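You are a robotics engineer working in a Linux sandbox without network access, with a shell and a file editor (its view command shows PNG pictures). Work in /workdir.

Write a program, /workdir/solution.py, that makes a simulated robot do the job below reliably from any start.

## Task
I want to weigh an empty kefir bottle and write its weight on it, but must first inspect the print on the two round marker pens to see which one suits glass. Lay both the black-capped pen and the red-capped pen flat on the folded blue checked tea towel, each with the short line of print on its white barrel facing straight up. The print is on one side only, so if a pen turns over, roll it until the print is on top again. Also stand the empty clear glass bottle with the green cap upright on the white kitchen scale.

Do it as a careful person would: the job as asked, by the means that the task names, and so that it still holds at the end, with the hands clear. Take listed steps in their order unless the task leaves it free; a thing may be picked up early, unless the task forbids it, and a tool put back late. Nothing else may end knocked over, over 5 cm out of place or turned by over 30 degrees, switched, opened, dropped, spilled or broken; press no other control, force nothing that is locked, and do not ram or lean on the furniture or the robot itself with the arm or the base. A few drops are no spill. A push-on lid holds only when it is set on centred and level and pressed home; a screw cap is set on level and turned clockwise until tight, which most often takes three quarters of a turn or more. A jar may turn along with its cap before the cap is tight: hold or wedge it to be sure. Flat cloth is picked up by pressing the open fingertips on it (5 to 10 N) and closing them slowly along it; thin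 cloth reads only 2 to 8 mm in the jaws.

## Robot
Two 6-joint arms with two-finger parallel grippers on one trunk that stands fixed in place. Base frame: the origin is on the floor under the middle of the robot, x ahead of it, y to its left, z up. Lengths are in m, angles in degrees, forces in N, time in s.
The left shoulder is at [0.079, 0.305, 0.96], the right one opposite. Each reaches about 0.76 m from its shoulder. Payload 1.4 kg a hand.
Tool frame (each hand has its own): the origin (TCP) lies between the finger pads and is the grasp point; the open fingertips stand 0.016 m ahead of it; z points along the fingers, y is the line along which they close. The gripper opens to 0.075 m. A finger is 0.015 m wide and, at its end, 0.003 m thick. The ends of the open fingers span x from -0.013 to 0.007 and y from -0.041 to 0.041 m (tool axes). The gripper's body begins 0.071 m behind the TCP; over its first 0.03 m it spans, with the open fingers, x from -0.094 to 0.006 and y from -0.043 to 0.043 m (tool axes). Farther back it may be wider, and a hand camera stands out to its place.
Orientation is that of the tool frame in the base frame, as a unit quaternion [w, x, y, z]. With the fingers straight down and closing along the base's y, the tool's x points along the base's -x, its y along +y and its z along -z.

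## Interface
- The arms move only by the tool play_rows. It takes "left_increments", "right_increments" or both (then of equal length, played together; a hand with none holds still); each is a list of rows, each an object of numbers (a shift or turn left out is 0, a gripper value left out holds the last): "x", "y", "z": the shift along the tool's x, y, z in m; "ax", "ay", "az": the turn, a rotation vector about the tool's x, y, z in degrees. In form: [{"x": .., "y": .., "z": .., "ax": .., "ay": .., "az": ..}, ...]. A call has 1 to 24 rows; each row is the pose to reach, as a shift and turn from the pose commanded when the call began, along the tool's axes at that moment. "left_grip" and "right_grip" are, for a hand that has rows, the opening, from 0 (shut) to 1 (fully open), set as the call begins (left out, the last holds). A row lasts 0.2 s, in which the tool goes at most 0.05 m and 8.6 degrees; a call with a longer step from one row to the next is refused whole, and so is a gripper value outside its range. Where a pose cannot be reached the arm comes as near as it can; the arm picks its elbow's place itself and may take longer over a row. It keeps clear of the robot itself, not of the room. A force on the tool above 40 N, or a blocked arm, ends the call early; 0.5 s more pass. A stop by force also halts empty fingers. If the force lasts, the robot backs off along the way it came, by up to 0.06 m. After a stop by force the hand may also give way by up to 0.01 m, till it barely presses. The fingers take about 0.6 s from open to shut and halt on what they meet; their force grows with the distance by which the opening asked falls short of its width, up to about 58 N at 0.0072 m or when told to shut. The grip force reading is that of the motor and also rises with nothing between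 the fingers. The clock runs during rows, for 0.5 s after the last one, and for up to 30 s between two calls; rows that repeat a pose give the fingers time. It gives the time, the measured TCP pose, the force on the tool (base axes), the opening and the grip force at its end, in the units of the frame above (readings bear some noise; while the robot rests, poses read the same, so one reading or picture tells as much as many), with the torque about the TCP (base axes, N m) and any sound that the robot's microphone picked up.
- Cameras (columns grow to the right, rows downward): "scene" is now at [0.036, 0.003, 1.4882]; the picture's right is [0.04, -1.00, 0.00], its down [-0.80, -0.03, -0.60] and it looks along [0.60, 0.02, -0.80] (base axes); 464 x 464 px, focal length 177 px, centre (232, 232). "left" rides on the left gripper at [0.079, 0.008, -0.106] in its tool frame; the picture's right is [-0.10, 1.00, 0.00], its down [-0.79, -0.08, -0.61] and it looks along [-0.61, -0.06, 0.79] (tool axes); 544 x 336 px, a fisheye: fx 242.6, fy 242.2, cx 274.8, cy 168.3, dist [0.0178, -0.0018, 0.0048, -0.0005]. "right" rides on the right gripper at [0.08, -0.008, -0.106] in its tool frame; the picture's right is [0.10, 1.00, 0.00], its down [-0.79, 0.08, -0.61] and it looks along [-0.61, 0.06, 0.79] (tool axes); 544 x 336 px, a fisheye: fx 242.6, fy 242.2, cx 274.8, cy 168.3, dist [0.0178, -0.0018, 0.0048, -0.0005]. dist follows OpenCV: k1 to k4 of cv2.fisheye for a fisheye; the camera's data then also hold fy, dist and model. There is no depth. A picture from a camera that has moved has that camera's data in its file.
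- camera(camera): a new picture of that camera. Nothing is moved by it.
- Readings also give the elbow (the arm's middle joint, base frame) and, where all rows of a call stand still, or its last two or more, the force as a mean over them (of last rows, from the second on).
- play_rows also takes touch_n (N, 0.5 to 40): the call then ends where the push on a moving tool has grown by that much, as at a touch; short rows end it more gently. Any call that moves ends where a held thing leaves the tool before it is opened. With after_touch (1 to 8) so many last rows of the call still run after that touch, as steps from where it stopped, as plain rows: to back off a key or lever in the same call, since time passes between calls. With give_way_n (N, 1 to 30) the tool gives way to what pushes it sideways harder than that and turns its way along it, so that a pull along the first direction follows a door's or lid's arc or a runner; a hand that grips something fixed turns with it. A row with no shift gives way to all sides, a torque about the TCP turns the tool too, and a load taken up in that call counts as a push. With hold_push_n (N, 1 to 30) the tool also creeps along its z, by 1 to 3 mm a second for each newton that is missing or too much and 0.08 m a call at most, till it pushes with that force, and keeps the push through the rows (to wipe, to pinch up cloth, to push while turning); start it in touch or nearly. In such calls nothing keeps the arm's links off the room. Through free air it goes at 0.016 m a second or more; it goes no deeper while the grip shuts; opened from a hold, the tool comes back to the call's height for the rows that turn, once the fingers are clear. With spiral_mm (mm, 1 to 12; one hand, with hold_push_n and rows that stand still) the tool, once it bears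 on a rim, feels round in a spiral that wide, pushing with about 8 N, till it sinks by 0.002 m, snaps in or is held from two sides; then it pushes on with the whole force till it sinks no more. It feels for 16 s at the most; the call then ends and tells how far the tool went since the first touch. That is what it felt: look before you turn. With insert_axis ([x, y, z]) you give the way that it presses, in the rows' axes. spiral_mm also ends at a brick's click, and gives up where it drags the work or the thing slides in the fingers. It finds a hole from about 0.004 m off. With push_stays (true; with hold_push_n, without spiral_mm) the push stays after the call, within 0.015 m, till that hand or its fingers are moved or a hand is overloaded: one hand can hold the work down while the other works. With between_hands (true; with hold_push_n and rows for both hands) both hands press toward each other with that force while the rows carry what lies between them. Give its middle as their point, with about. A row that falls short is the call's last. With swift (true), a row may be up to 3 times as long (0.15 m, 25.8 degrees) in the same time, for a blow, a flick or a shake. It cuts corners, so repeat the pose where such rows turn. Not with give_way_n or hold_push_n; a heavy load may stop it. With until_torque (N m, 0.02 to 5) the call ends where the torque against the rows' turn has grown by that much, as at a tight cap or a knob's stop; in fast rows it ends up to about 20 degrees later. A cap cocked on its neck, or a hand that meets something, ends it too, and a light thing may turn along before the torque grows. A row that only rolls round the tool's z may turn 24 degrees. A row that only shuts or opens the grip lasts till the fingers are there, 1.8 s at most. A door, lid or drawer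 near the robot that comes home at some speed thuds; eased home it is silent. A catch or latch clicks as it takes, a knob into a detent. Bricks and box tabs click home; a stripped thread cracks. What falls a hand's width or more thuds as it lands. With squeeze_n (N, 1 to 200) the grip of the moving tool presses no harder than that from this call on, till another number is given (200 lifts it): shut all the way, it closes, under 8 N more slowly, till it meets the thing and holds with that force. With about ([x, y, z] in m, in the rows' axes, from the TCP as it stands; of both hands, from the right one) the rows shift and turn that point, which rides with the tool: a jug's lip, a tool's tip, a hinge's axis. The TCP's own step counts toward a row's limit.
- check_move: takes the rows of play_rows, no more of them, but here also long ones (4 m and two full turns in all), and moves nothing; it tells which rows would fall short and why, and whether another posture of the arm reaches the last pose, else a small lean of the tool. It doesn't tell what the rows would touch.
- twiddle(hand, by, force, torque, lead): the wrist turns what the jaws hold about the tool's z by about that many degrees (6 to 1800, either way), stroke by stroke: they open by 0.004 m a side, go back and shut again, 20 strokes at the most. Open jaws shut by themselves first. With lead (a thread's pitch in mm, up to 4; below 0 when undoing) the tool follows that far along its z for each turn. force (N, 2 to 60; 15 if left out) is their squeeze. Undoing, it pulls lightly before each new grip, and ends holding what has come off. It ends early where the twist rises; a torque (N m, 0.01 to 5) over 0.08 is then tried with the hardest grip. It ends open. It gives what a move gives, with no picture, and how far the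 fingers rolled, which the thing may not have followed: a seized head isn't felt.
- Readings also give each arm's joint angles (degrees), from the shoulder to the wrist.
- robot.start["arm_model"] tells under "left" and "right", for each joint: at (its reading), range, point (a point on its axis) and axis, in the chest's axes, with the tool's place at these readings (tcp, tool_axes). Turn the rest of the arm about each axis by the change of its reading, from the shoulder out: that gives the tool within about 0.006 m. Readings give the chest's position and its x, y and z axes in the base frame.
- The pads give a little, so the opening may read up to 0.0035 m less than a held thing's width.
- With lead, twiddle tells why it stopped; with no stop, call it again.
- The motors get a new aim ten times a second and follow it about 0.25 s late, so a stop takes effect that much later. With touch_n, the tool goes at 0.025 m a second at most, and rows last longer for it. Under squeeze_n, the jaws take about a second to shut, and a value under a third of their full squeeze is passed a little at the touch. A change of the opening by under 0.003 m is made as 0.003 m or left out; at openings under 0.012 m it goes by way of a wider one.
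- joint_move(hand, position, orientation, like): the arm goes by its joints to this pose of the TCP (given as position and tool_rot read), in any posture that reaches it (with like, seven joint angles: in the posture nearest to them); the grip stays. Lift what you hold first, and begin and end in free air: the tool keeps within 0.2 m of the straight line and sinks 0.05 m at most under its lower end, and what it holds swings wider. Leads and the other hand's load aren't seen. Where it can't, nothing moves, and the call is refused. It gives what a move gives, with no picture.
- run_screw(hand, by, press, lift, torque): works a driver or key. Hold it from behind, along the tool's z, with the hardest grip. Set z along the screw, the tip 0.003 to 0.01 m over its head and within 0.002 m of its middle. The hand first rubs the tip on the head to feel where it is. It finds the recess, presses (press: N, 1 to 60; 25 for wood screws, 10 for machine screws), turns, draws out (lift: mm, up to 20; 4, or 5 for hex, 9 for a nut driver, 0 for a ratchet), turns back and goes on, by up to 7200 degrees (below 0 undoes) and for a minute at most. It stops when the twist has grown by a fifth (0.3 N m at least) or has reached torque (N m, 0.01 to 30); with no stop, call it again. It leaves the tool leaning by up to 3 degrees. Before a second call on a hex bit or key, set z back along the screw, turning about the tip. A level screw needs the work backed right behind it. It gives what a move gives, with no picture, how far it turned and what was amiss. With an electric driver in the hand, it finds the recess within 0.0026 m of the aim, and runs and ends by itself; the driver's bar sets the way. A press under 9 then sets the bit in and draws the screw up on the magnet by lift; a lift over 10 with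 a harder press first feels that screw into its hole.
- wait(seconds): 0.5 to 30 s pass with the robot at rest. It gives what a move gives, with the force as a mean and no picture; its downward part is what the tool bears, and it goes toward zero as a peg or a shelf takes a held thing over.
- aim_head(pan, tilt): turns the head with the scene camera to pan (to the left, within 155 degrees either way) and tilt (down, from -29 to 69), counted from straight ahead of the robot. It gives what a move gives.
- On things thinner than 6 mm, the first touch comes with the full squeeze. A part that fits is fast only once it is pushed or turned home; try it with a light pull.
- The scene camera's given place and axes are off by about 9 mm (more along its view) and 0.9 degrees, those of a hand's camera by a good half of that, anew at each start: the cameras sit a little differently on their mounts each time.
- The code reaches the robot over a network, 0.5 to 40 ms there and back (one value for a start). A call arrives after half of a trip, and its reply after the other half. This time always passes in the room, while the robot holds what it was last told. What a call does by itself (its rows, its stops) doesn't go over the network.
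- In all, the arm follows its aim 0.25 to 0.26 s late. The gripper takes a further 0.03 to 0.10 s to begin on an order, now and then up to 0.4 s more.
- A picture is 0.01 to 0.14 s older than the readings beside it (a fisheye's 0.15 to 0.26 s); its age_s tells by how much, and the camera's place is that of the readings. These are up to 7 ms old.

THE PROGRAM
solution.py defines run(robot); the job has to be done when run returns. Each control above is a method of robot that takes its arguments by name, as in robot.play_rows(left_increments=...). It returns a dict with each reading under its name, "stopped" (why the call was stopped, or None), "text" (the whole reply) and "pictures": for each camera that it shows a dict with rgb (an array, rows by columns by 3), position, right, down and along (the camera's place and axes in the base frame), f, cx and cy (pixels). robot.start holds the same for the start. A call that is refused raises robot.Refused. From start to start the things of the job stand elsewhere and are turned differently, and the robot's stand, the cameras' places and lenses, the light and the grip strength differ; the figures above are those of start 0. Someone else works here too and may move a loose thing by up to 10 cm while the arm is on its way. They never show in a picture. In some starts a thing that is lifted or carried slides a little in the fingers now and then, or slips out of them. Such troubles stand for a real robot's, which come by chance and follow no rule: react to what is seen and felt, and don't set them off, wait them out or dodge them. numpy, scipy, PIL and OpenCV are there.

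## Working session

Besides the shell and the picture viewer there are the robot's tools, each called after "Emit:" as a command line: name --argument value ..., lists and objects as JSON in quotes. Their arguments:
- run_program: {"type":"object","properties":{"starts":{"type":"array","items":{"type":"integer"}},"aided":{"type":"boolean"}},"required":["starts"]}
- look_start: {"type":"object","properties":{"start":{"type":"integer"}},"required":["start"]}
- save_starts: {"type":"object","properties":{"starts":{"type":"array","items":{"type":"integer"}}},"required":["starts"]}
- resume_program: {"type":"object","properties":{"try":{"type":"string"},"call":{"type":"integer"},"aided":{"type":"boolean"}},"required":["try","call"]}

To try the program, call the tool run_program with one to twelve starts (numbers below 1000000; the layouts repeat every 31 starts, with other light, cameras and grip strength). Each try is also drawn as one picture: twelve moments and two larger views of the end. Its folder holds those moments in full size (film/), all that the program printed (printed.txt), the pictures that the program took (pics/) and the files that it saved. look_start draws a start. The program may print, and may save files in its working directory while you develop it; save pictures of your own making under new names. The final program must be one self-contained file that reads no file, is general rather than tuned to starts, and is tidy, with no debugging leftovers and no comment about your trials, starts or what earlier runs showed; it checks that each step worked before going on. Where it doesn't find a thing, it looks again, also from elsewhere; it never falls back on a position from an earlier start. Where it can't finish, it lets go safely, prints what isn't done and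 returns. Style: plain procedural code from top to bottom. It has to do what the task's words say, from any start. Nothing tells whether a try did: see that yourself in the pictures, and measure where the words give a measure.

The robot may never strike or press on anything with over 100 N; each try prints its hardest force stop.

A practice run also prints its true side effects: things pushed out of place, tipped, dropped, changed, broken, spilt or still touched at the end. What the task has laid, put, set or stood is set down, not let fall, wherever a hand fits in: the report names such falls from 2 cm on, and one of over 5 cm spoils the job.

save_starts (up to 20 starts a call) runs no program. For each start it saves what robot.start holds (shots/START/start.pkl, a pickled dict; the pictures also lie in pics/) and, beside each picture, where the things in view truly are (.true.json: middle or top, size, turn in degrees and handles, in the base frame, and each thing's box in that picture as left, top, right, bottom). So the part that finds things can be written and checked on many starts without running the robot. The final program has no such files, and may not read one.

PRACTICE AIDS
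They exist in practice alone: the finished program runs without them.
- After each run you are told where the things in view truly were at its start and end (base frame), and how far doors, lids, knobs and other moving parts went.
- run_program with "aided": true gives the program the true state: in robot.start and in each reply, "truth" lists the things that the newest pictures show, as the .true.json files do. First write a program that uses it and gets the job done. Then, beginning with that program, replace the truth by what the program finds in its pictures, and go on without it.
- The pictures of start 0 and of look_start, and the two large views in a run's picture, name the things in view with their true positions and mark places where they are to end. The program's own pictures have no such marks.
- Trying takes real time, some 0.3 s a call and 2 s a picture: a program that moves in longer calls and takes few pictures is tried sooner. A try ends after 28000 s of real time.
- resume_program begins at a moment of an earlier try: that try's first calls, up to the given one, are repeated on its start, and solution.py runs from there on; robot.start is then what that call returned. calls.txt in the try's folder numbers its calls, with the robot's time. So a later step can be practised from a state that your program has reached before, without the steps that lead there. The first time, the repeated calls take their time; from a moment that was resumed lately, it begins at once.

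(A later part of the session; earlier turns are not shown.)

View /workdir/v/m1.png

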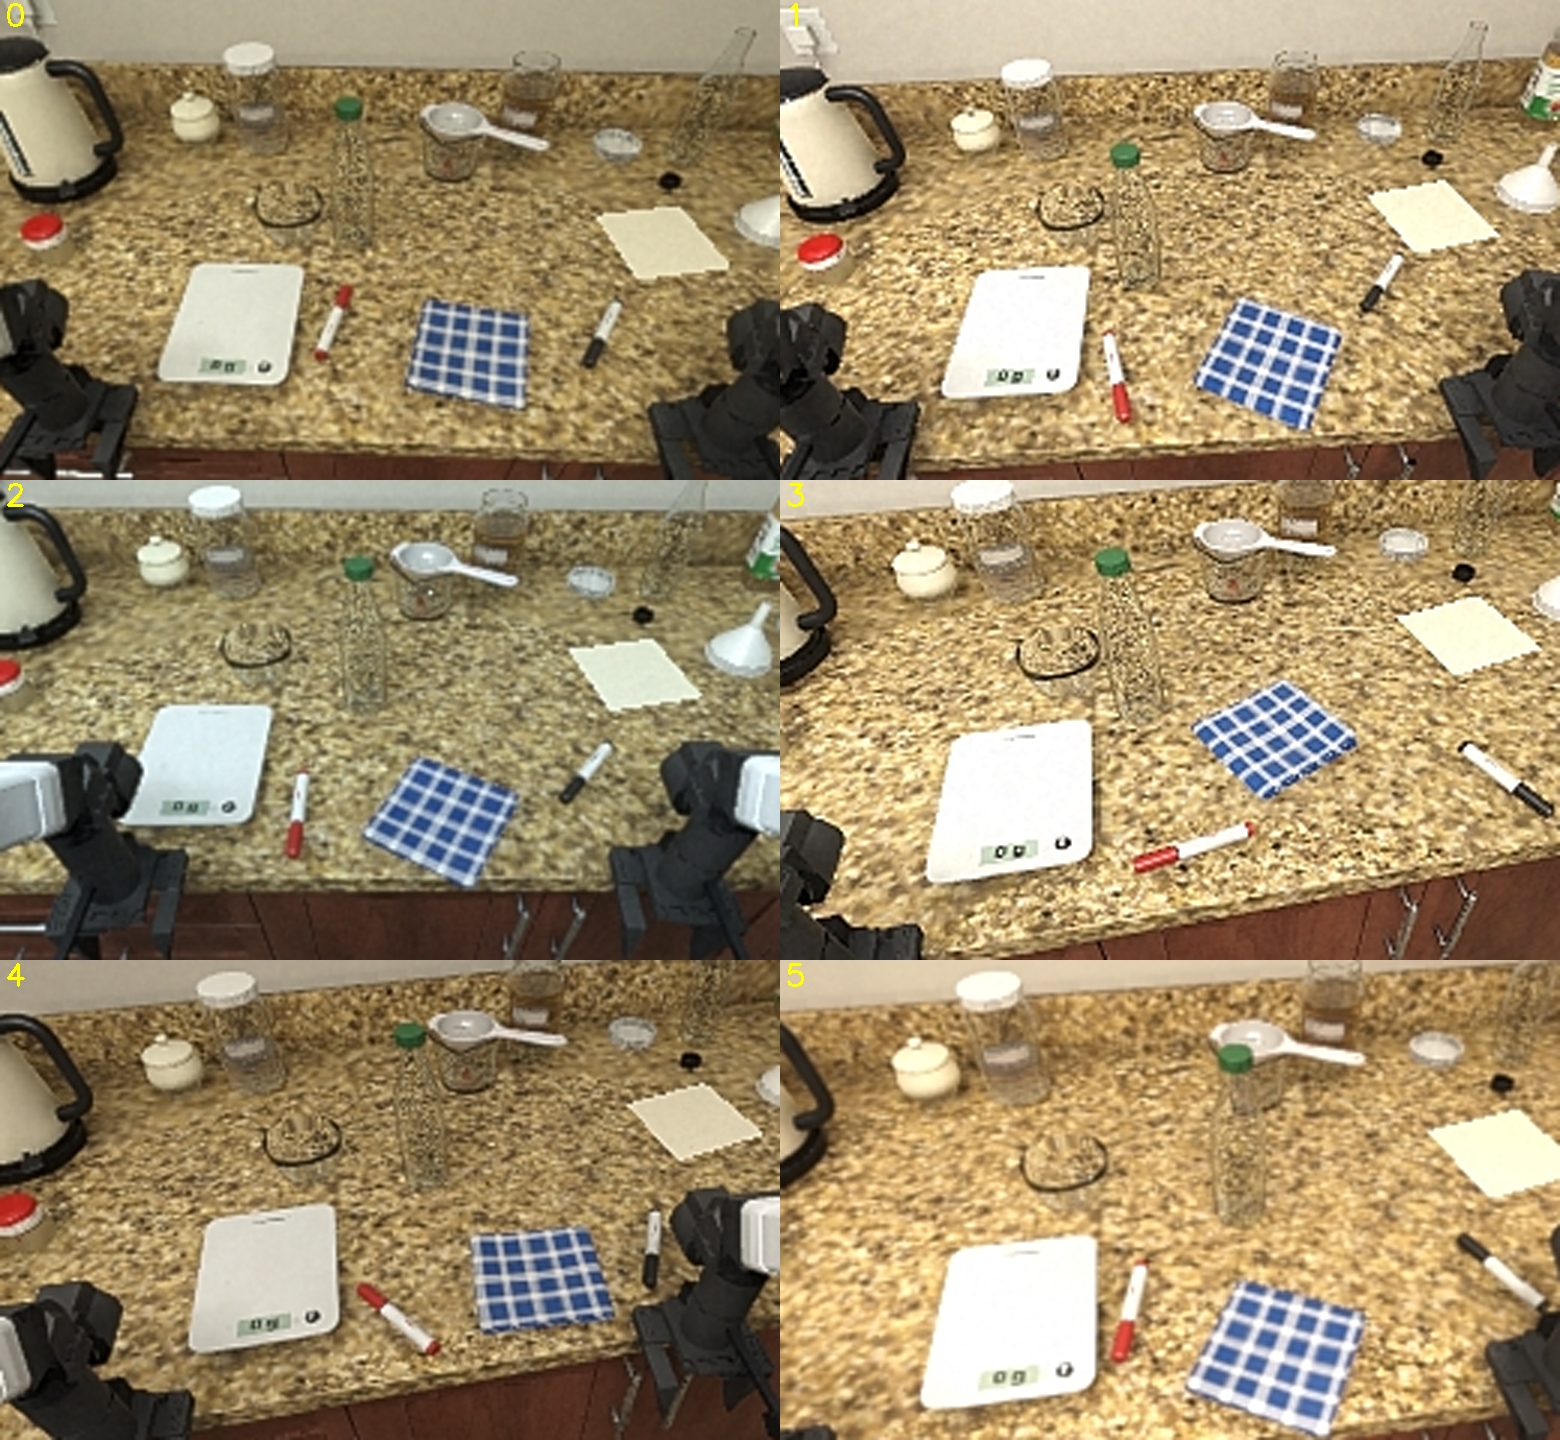

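View /workdir/v/m2.png

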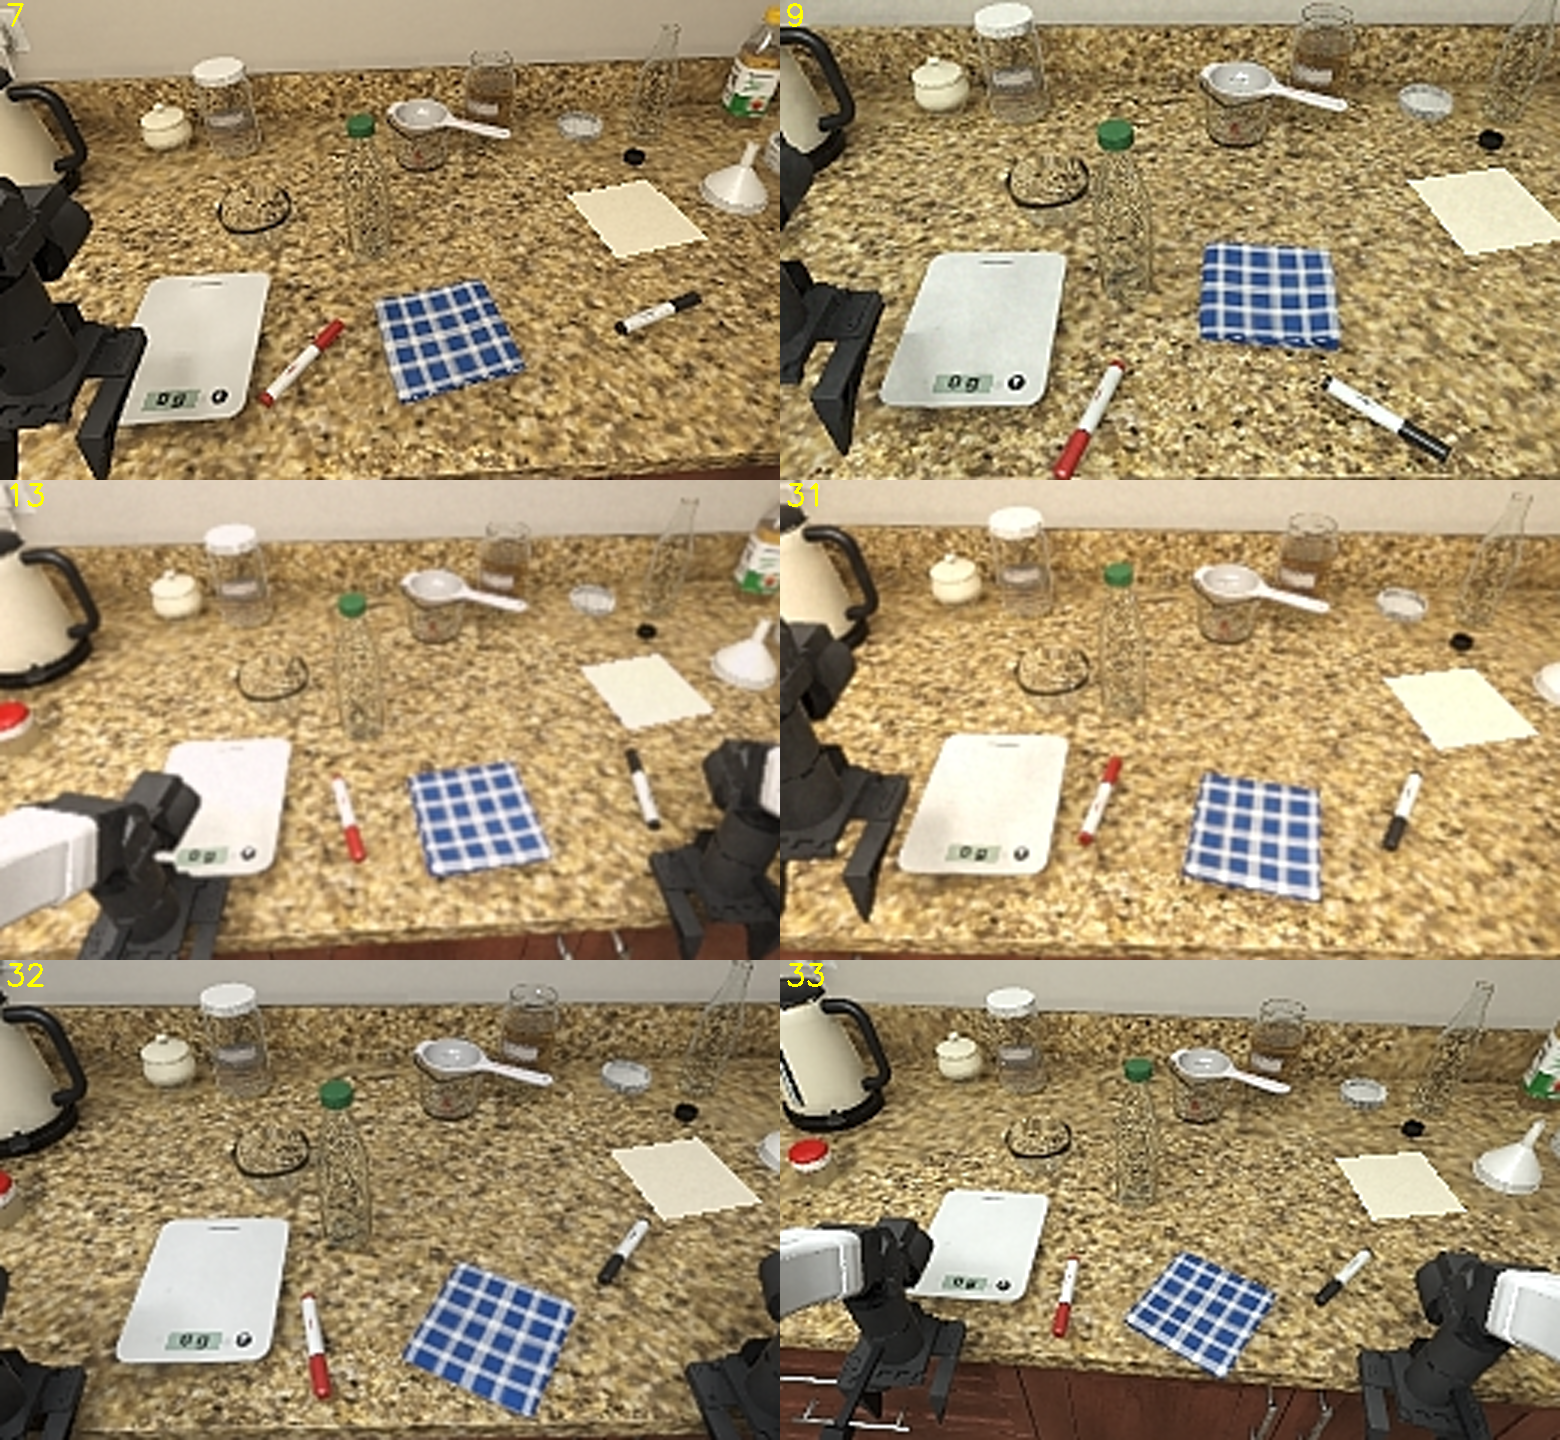

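```bash
cd /workdir; mkdir -p dev; cat > dev/lib0.py <<'E'
import numpy as np, cv2, pickle, time
from scipy.spatial.transform import Rotation as Rot
LOG=[]
def quat(q): return Rot.from_quat([q[1],q[2],q[3],q[0]]).as_matrix()
def pose(r,h): return np.array(r[h+'_position'],float),quat(r[h+'_tool_rot'])
def Rz(a): return Rot.from_euler('z',a,degrees=True).as_matrix()
def Ry(a): return Rot.from_euler('y',a,degrees=True).as_matrix()
def Rx(a): return Rot.from_euler('x',a,degrees=True).as_matrix()
DOWN=np.diag([-1.,1,-1])
def ori(yaw,tilt=0,side=0): return Rz(yaw)@Rx(side)@Ry(-tilt)@DOWN
S={}
def init(robot):
    S['robot']=robot; S['last']=robot.start
    S['cmd']={h:pose(robot.start,h) for h in('left','right')}
    LOG.append(('start',None,robot.start))
def rec(tag,r):
    if 'left_position' in r: S['last']=r
    d={k:v for k,v in r.items() if k!='pictures'}
    LOG.append((tag,{h:(p.copy(),R.copy()) for h,(p,R) in S['cmd'].items()},d))
    return r
def cam(c,tag=''):
    r=S['robot'].camera(camera=c)
    d=dict(r); d['pictures']={c:dict(r['pictures'][c])}
    for k,v in S['last'].items():
        if k not in d: d[k]=v
    LOG.append(('cam:'+c+':'+tag,{h:(p.copy(),R.copy()) for h,(p,R) in S['cmd'].items()},d))
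    return d
def move(h,p=None,R=None,grip=None,v=0.03,w=7,hold=0,tag='',**kw):
    p0,R0=S['cmd'][h]
    p=p0 if p is None else np.array(p,float); R=R0 if R is None else R
    d=R0.T@(p-p0); rv=Rot.from_matrix(R0.T@R).as_rotvec(degrees=True)
    n=max(1,int(np.ceil(max(np.linalg.norm(d)/v,np.linalg.norm(rv)/w))))
    if n+hold>24:
        move(h,(p+p0)/2,R0@Rot.from_rotvec(rv/2,degrees=True).as_matrix(),grip,v,w,0,tag,**kw)
        return move(h,p,R,grip,v,w,hold,tag,**kw)
    rows=[dict(zip(('x','y','z','ax','ay','az'),map(float,np.r_[d,rv]*min(1,(i+1)/n)))) for i in range(n+hold)]
    a={h+'_increments':rows}
    if grip is not None: a[h+'_grip']=grip
    r=S['robot'].play_rows(**a,**kw)
    S['cmd'][h]=(p,R)
    rec('move:'+h+':'+tag,r)
    pm,Rm=pose(r,h)
    print(tag,h,'t',r['time_s'],'cmd',p.round(4),'err mm',((pm-p)*1e3).round(1),'rot',Rot.from_matrix(Rm@R.T).as_rotvec(degrees=True).round(1),'F',r[h+'_wrist_force'],'open',r[h+'_opening'],r[h+'_finger_force'],'stop',r['stopped'])
    if r['stopped']: S['cmd'][h]=(pm,Rm); print(r['text'][:300])
    return r
def save(): pickle.dump(LOG,open('log.pkl','wb'))
E
cat > dev/e1.py <<'E'
def run(robot):
    init(robot)
    print(robot.start['truth'] if 'truth' in robot.start else None)
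    try:
        for h,s in(('left',1),('right',-1)):
            p,R=S['cmd'][h]
            t=time.time()
            r=move(h,[p[0]-0.01,p[1],1.08],tag='lift')
            print(time.time()-t,list(r.keys()),list(r['pictures'].keys()),type(r['pictures']))
        print(r['text'])
        r=cam('scene'); print(r['text'],list(r.keys()))
        c=np.array([0.52,-0.295,0.919])
        R=ori(-30,20)
        for d in (0.16,0.12,0.08,0.05,0.035):
            move('right',c-R[:,2]*d,R,hold=2,tag='hov'); cam('right')
        move('right',grip=0.5,hold=3);cam('right')
        move('right',grip=0.0,hold=3);cam('right')
        move('right',c-R[:,2]*0.16,grip=1)
        print(robot.check_move(right_increments=[{'z':0.0,'x':-0.3}])['text'])
        move('right',[0.3,-0.4,1.08],ori(0))
        c=np.array([0.527,0.081,0.919])
        R=ori(-12,25)
        for d in (0.16,0.12,0.08,0.05,0.035):
            move('left',c-R[:,2]*d,R,hold=2,tag='hov'); cam('left')
        cam('scene')
    finally: save()
E
cat dev/lib0.py dev/e1.py > solution.py
```

```text
(no output)
```

Emit:
run_program --starts '[0]' --aided true

```text
start 0: the program ran to its end; ended at 27 s after 31 calls; force stops 1, the hardest at 40 N; side effects: none; picture: runs/003_start0/film.png
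truly, at the start (base frame, m): marker pen middle [0.52, -0.295, 0.919], turned 150.0 degrees; folded tea towel middle [0.483, -0.108, 0.918], turned -101.0 degrees; marker pen middle [0.527, 0.081, 0.919], turned -12.0 degrees; glass bottle middle [0.715, 0.066, 1.023], turned -92.0 degrees; kitchen scale pan top [0.538, 0.22, 0.928], turned -90.0 degrees; kitchen scale tare button middle [0.434, 0.165, 0.929], slid to -0.0 (shut 0.0, open 0.002); kitchen scale middle [0.52, 0.22, 0.919], turned -90.0 degrees; top left unit drawer middle [0.577, 0.45, 0.786], slid to 0.0 (shut 0.0, open 0.475); second left unit drawer middle [0.577, 0.45, 0.641], slid to 0.0 (shut 0.0, open 0.475); right middle cupboard door middle [0.379, -0.449, 0.515], turned to 0.0 degrees (shut 0.0, open 108.0); kitchen timer middle [0.66, 0.54, 0.927], turned -80.0 degrees; dial middle [0.66, 0.54, 0.958], turned to 0.0 degrees (shut 0.0, open 355.0); muslin jar cover middle [0.73, -0.44, 0.91], its own corners [[0.635, -0.378, 0.91], [0.668, -0.535, 0.91], [0.825, -0.502, 0.91], [0.792, -0.345, 0.91]], 100% lying open
truly, at the end (base frame, m): marker pen middle [0.524, -0.288, 0.918], turned 152.0 degrees; folded tea towel middle [0.483, -0.108, 0.918], turned -101.0 degrees; marker pen middle [0.527, 0.081, 0.919], turned -12.0 degrees; glass bottle middle [0.715, 0.066, 1.023], turned -92.0 degrees; kitchen scale pan top [0.538, 0.22, 0.928], turned -90.0 degrees; kitchen scale tare button middle [0.434, 0.165, 0.929], slid to -0.0 (shut 0.0, open 0.002); kitchen scale middle [0.52, 0.22, 0.919], turned -90.0 degrees; small glass bowl middle [0.73, 0.17, 0.939], turned -90.0 degrees; green bottle cap middle [0.715, 0.066, 1.131], turned -92.0 degrees; top left unit drawer middle [0.577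, 0.45, 0.786], slid to 0.0 (shut 0.0, open 0.475); muslin jar cover middle [0.73, -0.44, 0.91], its own corners [[0.635, -0.378, 0.91], [0.668, -0.535, 0.91], [0.825, -0.502, 0.91], [0.792, -0.345, 0.91]], 100% lying open; white plastic strainer middle [0.89, -0.147, 0.996], turned -120.0 degrees
truly, parts that move: kitchen scale tare button slides from 0 (shut) to 2 (open) mm: -0 at the start, -0 to -0 on the way, -0 at the end; top left unit drawer slides from 0 (shut) to 475 (open) mm: 0 at the start, 0 to 0 on the way, 0 at the end; second left unit drawer slides from 0 (shut) to 475 (open) mm: 0 at the start, 0 to 0 on the way, 0 at the end; right middle cupboard door turns from 0 (shut) to 108 (open) degrees: 0 at the start, 0 to 0 on the way, 0 at the end; dial turns from 0 (shut) to 355 (open) degrees: 0 at the start, 0 to 0 on the way, 0 at the end
 err mm [ -0.4  -0.1 -42.8] rot [ 0.  -0.3  0.1] F [-5.2, -1.1, -3.6] open 0.0751 0.1 stop None
hov right t 7.5 cmd [ 0.4845 -0.2745  1.0318] err mm [  0.5   1.7 -38.1] rot [ 0.1 -0.7 -0.1] F [0.0, -0.4, 1.7] open 0.0751 0.0 stop None
hov right t 8.9 cmd [ 0.4963 -0.2813  0.9942] err mm [  1.3   1.1 -39.7] rot [-0.2 -0.7 -0.2] F [0.3, 0.5, 0.2] open 0.0751 0.1 stop None
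hov right t 10.3 cmd [ 0.5052 -0.2864  0.966 ] err mm [  1.4   1.3 -37.7] rot [-0.2 -0.7 -0.1] F [-0.5, 0.9, 2.6] open 0.0751 0.0 stop None
hov right t 11.5 cmd [ 0.5096 -0.289   0.9519] err mm [ -2.    3.5 -24.6] rot [ 0.4 -0.7  0.4] F [1.9, 0.1, 9.2] open 0.0748 0.0 stop None
 right t 13.2 cmd [ 0.5096 -0.289   0.9519] err mm [  0.5   4.3 -25.1] rot [ 0.7 -1.5  0.7] F [0.6, 0.8, 8.3] open 0.0383 2.0 stop None
 right t 14.8 cmd [ 0.5096 -0.289   0.9519] err mm [  1.7   3.9 -25.1] rot [ 0.6 -1.7  0.5] F [-2.2, -0.2, 7.2] open 0.0159 58.5 stop None
 right t 16.4 cmd [ 0.4726 -0.2676  1.0694] err mm [  1.9  -0.5 -54.2] rot [0.1 0.9 0.2] F [-1.4, -1.5, -3.0] open 0.0751 0.0 stop None
right hand would fall short: row 1 (row 1: joint 4 at its end (1 is at the shoulder); short by 0.255 m and 0.0 degrees; no clear posture reaches the last pose from here)
 right t 18.6 cmd [ 0.3  -0.4   1.08] err mm [  4.3   0.5 -48. ] rot [-0.3 -0.3  0. ] F [-0.7, 1.1, -1.5] open 0.0751 0.1 stop None
hov left t 22.0 cmd [0.4609 0.0951 1.064 ] err mm [  0.5   1.6 -43.8] rot [-0.  -0.1 -0.1] F [-3.9, 2.0, -2.0] open 0.0751 0.0 stop None
hov left t 23.4 cmd [0.4774 0.0915 1.0278] err mm [  1.9  -1.5 -38.9] rot [-0.4 -0.7  0.2] F [-0.3, -0.4, 0.8] open 0.0751 0.1 stop None
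hov left t 24.8 cmd [0.4939 0.088  0.9915] err mm [  2.4  -0.8 -37.9] rot [-0.2 -0.9  0.3] F [0.0, -1.6, 1.6] open 0.0751 0.0 stop None
hov left t 25.9 cmd [0.5063 0.0854 0.9643] err mm [  1.   -1.5 -33.5] rot [-0.2 -1.   0.2] F [0.4, 0.5, 0.6] open 0.0751 0.1 stop stopped in row 3 (left hand): the force on the tool passed its limit at 40 N (the readings are from after the stop); the commanded pose is now the measured one
time_s: 25.9
left_position: [0.5073, 0.0839, 0.9308]
left_tool_rot: [0.224, 0.1, 0.969, -0.023]
left_wrist_force: [0.4, 0.5, 0.6]
left_mean force: [-0.7, -0.17, 8.99]
left_moment: [-0.08, 0.08, 0.01]
left_opening: 0.0751
left_finger_force: 0.1
left_joint angles: [26.8, 37.5, 0.0, 67.0, 50.3, 96.5, 1
hov left t 27.1 cmd [0.5125 0.0841 0.9507] err mm [ 0.1 -1.4  4.8] rot [-0.5 -0.7  0.3] F [-4.0, 2.8, -0.4] open 0.0751 0.0 stop None
```

```bash
cd /workdir; ls runs/003_start0 runs/003_start0/pics | head -80; tail -n +2 runs/003_start0/printed.txt | head -40 | cut -c1-600; head -20 runs/003_start0/calls.txt | cut -c1-300
```

```text
runs/003_start0:
calls.txt
film
film.png
log.pkl
pics
printed.txt
solution.py

runs/003_start0/pics:
000_left.json
000_left.png
000_right.json
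000_right.png
000_scene.json
000_scene.png
003_scene.json
003_scene.png
005_right.json
005_right.png
007_right.json
007_right.png
010_right.json
010_right.png
012_right.json
012_right.png
014_right.json
014_right.png
016_right.json
016_right.png
019_right.json
019_right.png
025_left.json
025_left.png
027_left.json
027_left.png
029_left.json
029_left.png
031_left.json
031_left.png
034_left.json
034_left.png
035_scene.json
035_scene.png
lift left t 1.8 cmd [0.2829 0.3767 1.08  ] err mm [  2.4  -2.  -46.8] rot [0.  0.2 0.1] F [-1.2, -1.3, -2.3] open 0.0751 0.0 stop None
1.1821224689483643 ['stopped', 'text', 'time_s', 'left_position', 'left_tool_rot', 'left_wrist_force', 'left_moment', 'left_opening', 'left_finger_force', 'left_joint angles', 'left_elbow', 'left hand out of reach, approached as far as the arm can', 'right_position', 'right_tool_rot', 'right_wrist_force', 'right_moment', 'right_opening', 'right_finger_force', 'right_joint angles', 'right_elbow', "left joints allow a turn about the tool's z of", 'chest position', 'chest axes', 'head pan, tilt', 'truth', 'pictures'] [] <class 'dict'>
lift right t 3.5 cmd [ 0.283  -0.3775  1.08  ] err mm [  1.5   1.5 -46.7] rot [-0.   0.2 -0.1] F [-2.6, 1.0, -3.2] open 0.0751 0.1 stop None
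1.1053223609924316 ['stopped', 'text', 'time_s', 'left_position', 'left_tool_rot', 'left_wrist_force', 'left_moment', 'left_opening', 'left_finger_force', 'left_joint angles', 'left_elbow', 'right_position', 'right_tool_rot', 'right_wrist_force', 'right_moment', 'right_opening', 'right_finger_force', 'right_joint angles', 'right_elbow', 'right hand out of reach, approached as far as the arm can', "right joints allow a turn about the tool's z of", 'chest position', 'chest axes', 'head pan, tilt', 'truth', 'pictures'] [] <class 'dict'>
time_s: 3.5
left_position: [0.2854, 0.3747, 1.0333]
left_tool_rot: [0.001, 0.003, 1.0, -0.002]
left_wrist_force: [-1.6, -0.4, -1.8]
left_moment: [0.03, -0.04, 0.05]
left_opening: 0.0751
left_finger_force: 0.1
left_joint angles: [-15.6, 2.7, 0.0, 89.6, 87.7, 89.8, -15.9]
left_elbow: [0.091, 0.309, 1.224]
right_position: [0.2845, -0.376, 1.0333]
right_tool_rot: [0.0, -0.003, 1.0, -0.002]
right_wrist_force: [-2.6, 1.0, -3.2]
right_moment: [0.02, -0.03, -0.06]
right_opening: 0.0751
right_finger_force: 0.1
right_joint angles: [-15.6, 2.5, 0.0, 89.9, 87.6, 90.2, -16.0]
right_elbow: [0.09, -0.308, 1.2239]
right hand out of reach, approached as far as the arm can: row 6 (row 6: joint 4 at its end (1 is at the shoulder); short by 0.017 m and 0.0 degrees)
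right joints allow a turn about the tool's z of: [120.0, -80.0]
chest position: [-0.0, 0.0001, 0.9599]
chest axes: [[1.0, 0.0, 0.0], [0.0, 1.0, 0.0], [0.0, 0.0, 1.0]]
head pan, tilt: [2.1, 52.8]
taken ['stopped', 'text', 'taken', 'truth', 'pictures', 'time_s', 'left_position', 'left_tool_rot', 'left_wrist_force', 'left_moment', 'left_opening', 'left_finger_force', 'left_joint angles', 'left_elbow', 'right_position', 'right_tool_rot', 'right_wrist_force', 'right_moment', 'right_opening', 'right_finger_force', 'right_joint angles', 'right_elbow', 'right hand out of reach, approached as far as the arm can', "right joints allow a turn about the tool's z of", 'chest position', 'chest axes', 'head pan, tilt']
hov right t 6.1 cmd [ 0.4726 -0.2676  1.0694] err mm [ -0.4  -0.1 -42.8] rot [ 0.  -0.3  0.1] F [-5.2, -1.1, -3.6] open 0.0751 0.1 stop None
hov right t 7.5 cmd [ 0.4845 -0.2745  1.0318] err mm [  0.5   1.7 -38.1] rot [ 0.1 -0.7 -0.1] F [0.0, -0.4, 1.7] open 0.0751 0.0 stop None
hov right t 8.9 cmd [ 0.4963 -0.2813  0.9942] err mm [  1.3   1.1 -39.7] rot [-0.2 -0.7 -0.2] F [0.3, 0.5, 0.2] open 0.0751 0.1 stop None
hov right t 10.3 cmd [ 0.5052 -0.2864  0.966 ] err mm [  1.4   1.3 -37.7] rot [-0.2 -0.7 -0.1] F [-0.5, 0.9, 2.6] open 0.0751 0.0 stop None
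hov right t 11.5 cmd [ 0.5096 -0.289   0.9519] err mm [ -2.    3.5 -24.6] rot [ 0.4 -0.7  0.4] F [1.9, 0.1, 9.2] open 0.0748 0.0 stop None
 right t 13.2 cmd [ 0.5096 -0.289   0.9519] err mm [  0.5   4.3 -25.1] rot [ 0.7 -1.5  0.7] F [0.6, 0.8, 8.3] open 0.0383 2.0 stop None
 right t 14.8 cmd [ 0.5096 -0.289   0.9519] err mm [  1.7   3.9 -25.1] rot [ 0.6 -1.7  0.5] F [-2.2, -0.2, 7.2] open 0.0159 58.5 stop None
 right t 16.4 cmd [ 0.4726 -0.2676  1.0694] err mm [  1.9  -0.5 -54.2] rot [0.1 0.9 0.2] F [-1.4, -1.5, -3.0] open 0.0751 0.0 stop None
right hand would fall short: row 1 (row 1: joint 4 at its end (1 is at the shoulder); short by 0.255 m and 0.0 degrees; no clear posture reaches the last pose from here)
 right t 18.6 cmd [ 0.3  -0.4   1.08] err mm [  4.3   0.5 -48. ] rot [-0.3 -0.3  0. ] F [-0.7, 1.1, -1.5] open 0.0751 0.1 stop None
hov left t 22.0 cmd [0.4609 0.0951 1.064 ] err mm [  0.5   1.6 -43.8] rot [-0.  -0.1 -0.1] F [-3.9, 2.0, -2.0] open 0.0751 0.0 stop None
hov left t 23.4 cmd [0.4774 0.0915 1.0278] err mm [  1.9  -1.5 -38.9] rot [-0.4 -0.7  0.2] F [-0.3, -0.4, 0.8] open 0.0751 0.1 stop None
hov left t 24.8 cmd [0.4939 0.088  0.9915] err mm [  2.4  -0.8 -37.9] rot [-0.2 -0.9  0.3] F [0.0, -1.6, 1.6] open 0.0751 0.0 stop None
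1 1.8 s play_rows
2 3.5 s play_rows
3 3.5 s camera
4 6.1 s play_rows
5 6.1 s camera
6 7.5 s play_rows
7 7.5 s camera
8 8.9 s play_rows
9 8.9 s camera
10 10.3 s play_rows
11 10.3 s camera
12 11.5 s play_rows
13 11.5 s camera
14 13.2 s play_rows
15 13.3 s camera
16 14.8 s play_rows
17 14.9 s camera
18 16.4 s play_rows
19 16.5 s check_move
20 18.6 s play_rows
```

View /workdir/runs/003_start0/film.png

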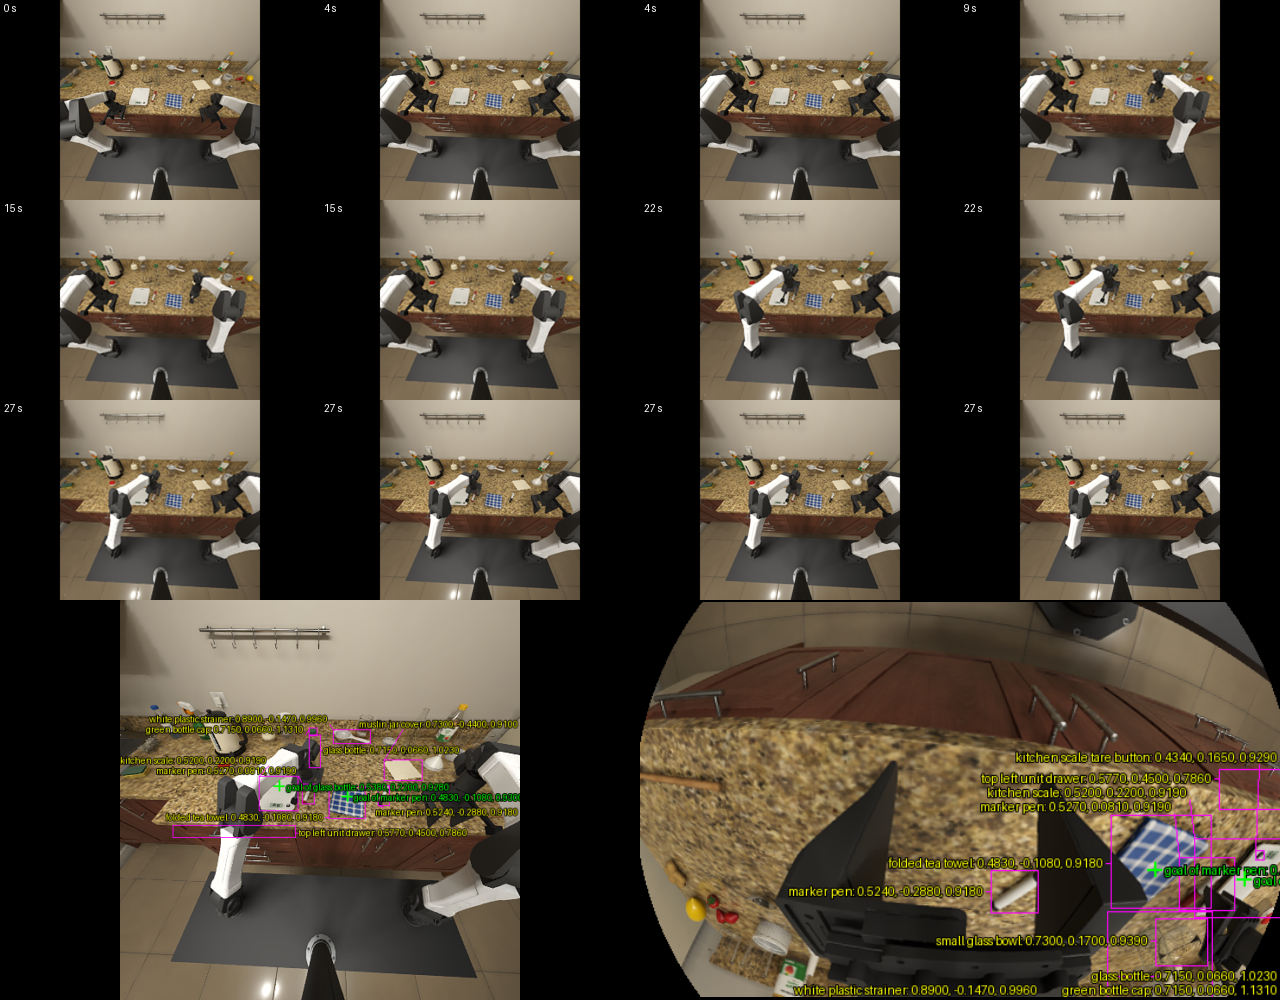

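```bash
cd /workdir; cat > grid.py <<'E'
import sys,cv2,numpy as np,os
out=sys.argv[1];nc=int(sys.argv[2]);sc=float(sys.argv[3])
ims=[]
for f in sys.argv[4:]:
    im=cv2.imread(f); im=cv2.resize(im,None,fx=sc,fy=sc,interpolation=cv2.INTER_CUBIC if sc>1 else cv2.INTER_AREA)
    cv2.putText(im,os.path.basename(f)[:-4],(3,14),0,.5,(0,255,255),1); ims.append(im)
H=max(i.shape[0] for i in ims);W=max(i.shape[1] for i in ims)
G=np.zeros((H*((len(ims)+nc-1)//nc),W*nc,3),np.uint8)
for k,im in enumerate(ims): G[k//nc*H:k//nc*H+im.shape[0],k%nc*W:k%nc*W+im.shape[1]]=im
cv2.imwrite(out,G)
E
P=runs/003_start0/pics; python3 grid.py v/g.png 2 1.5 $P/005_right.png $P/007_right.png $P/010_right.png $P/019_right.png $P/025_left.png $P/029_left.png
```

```text
(no output)
```

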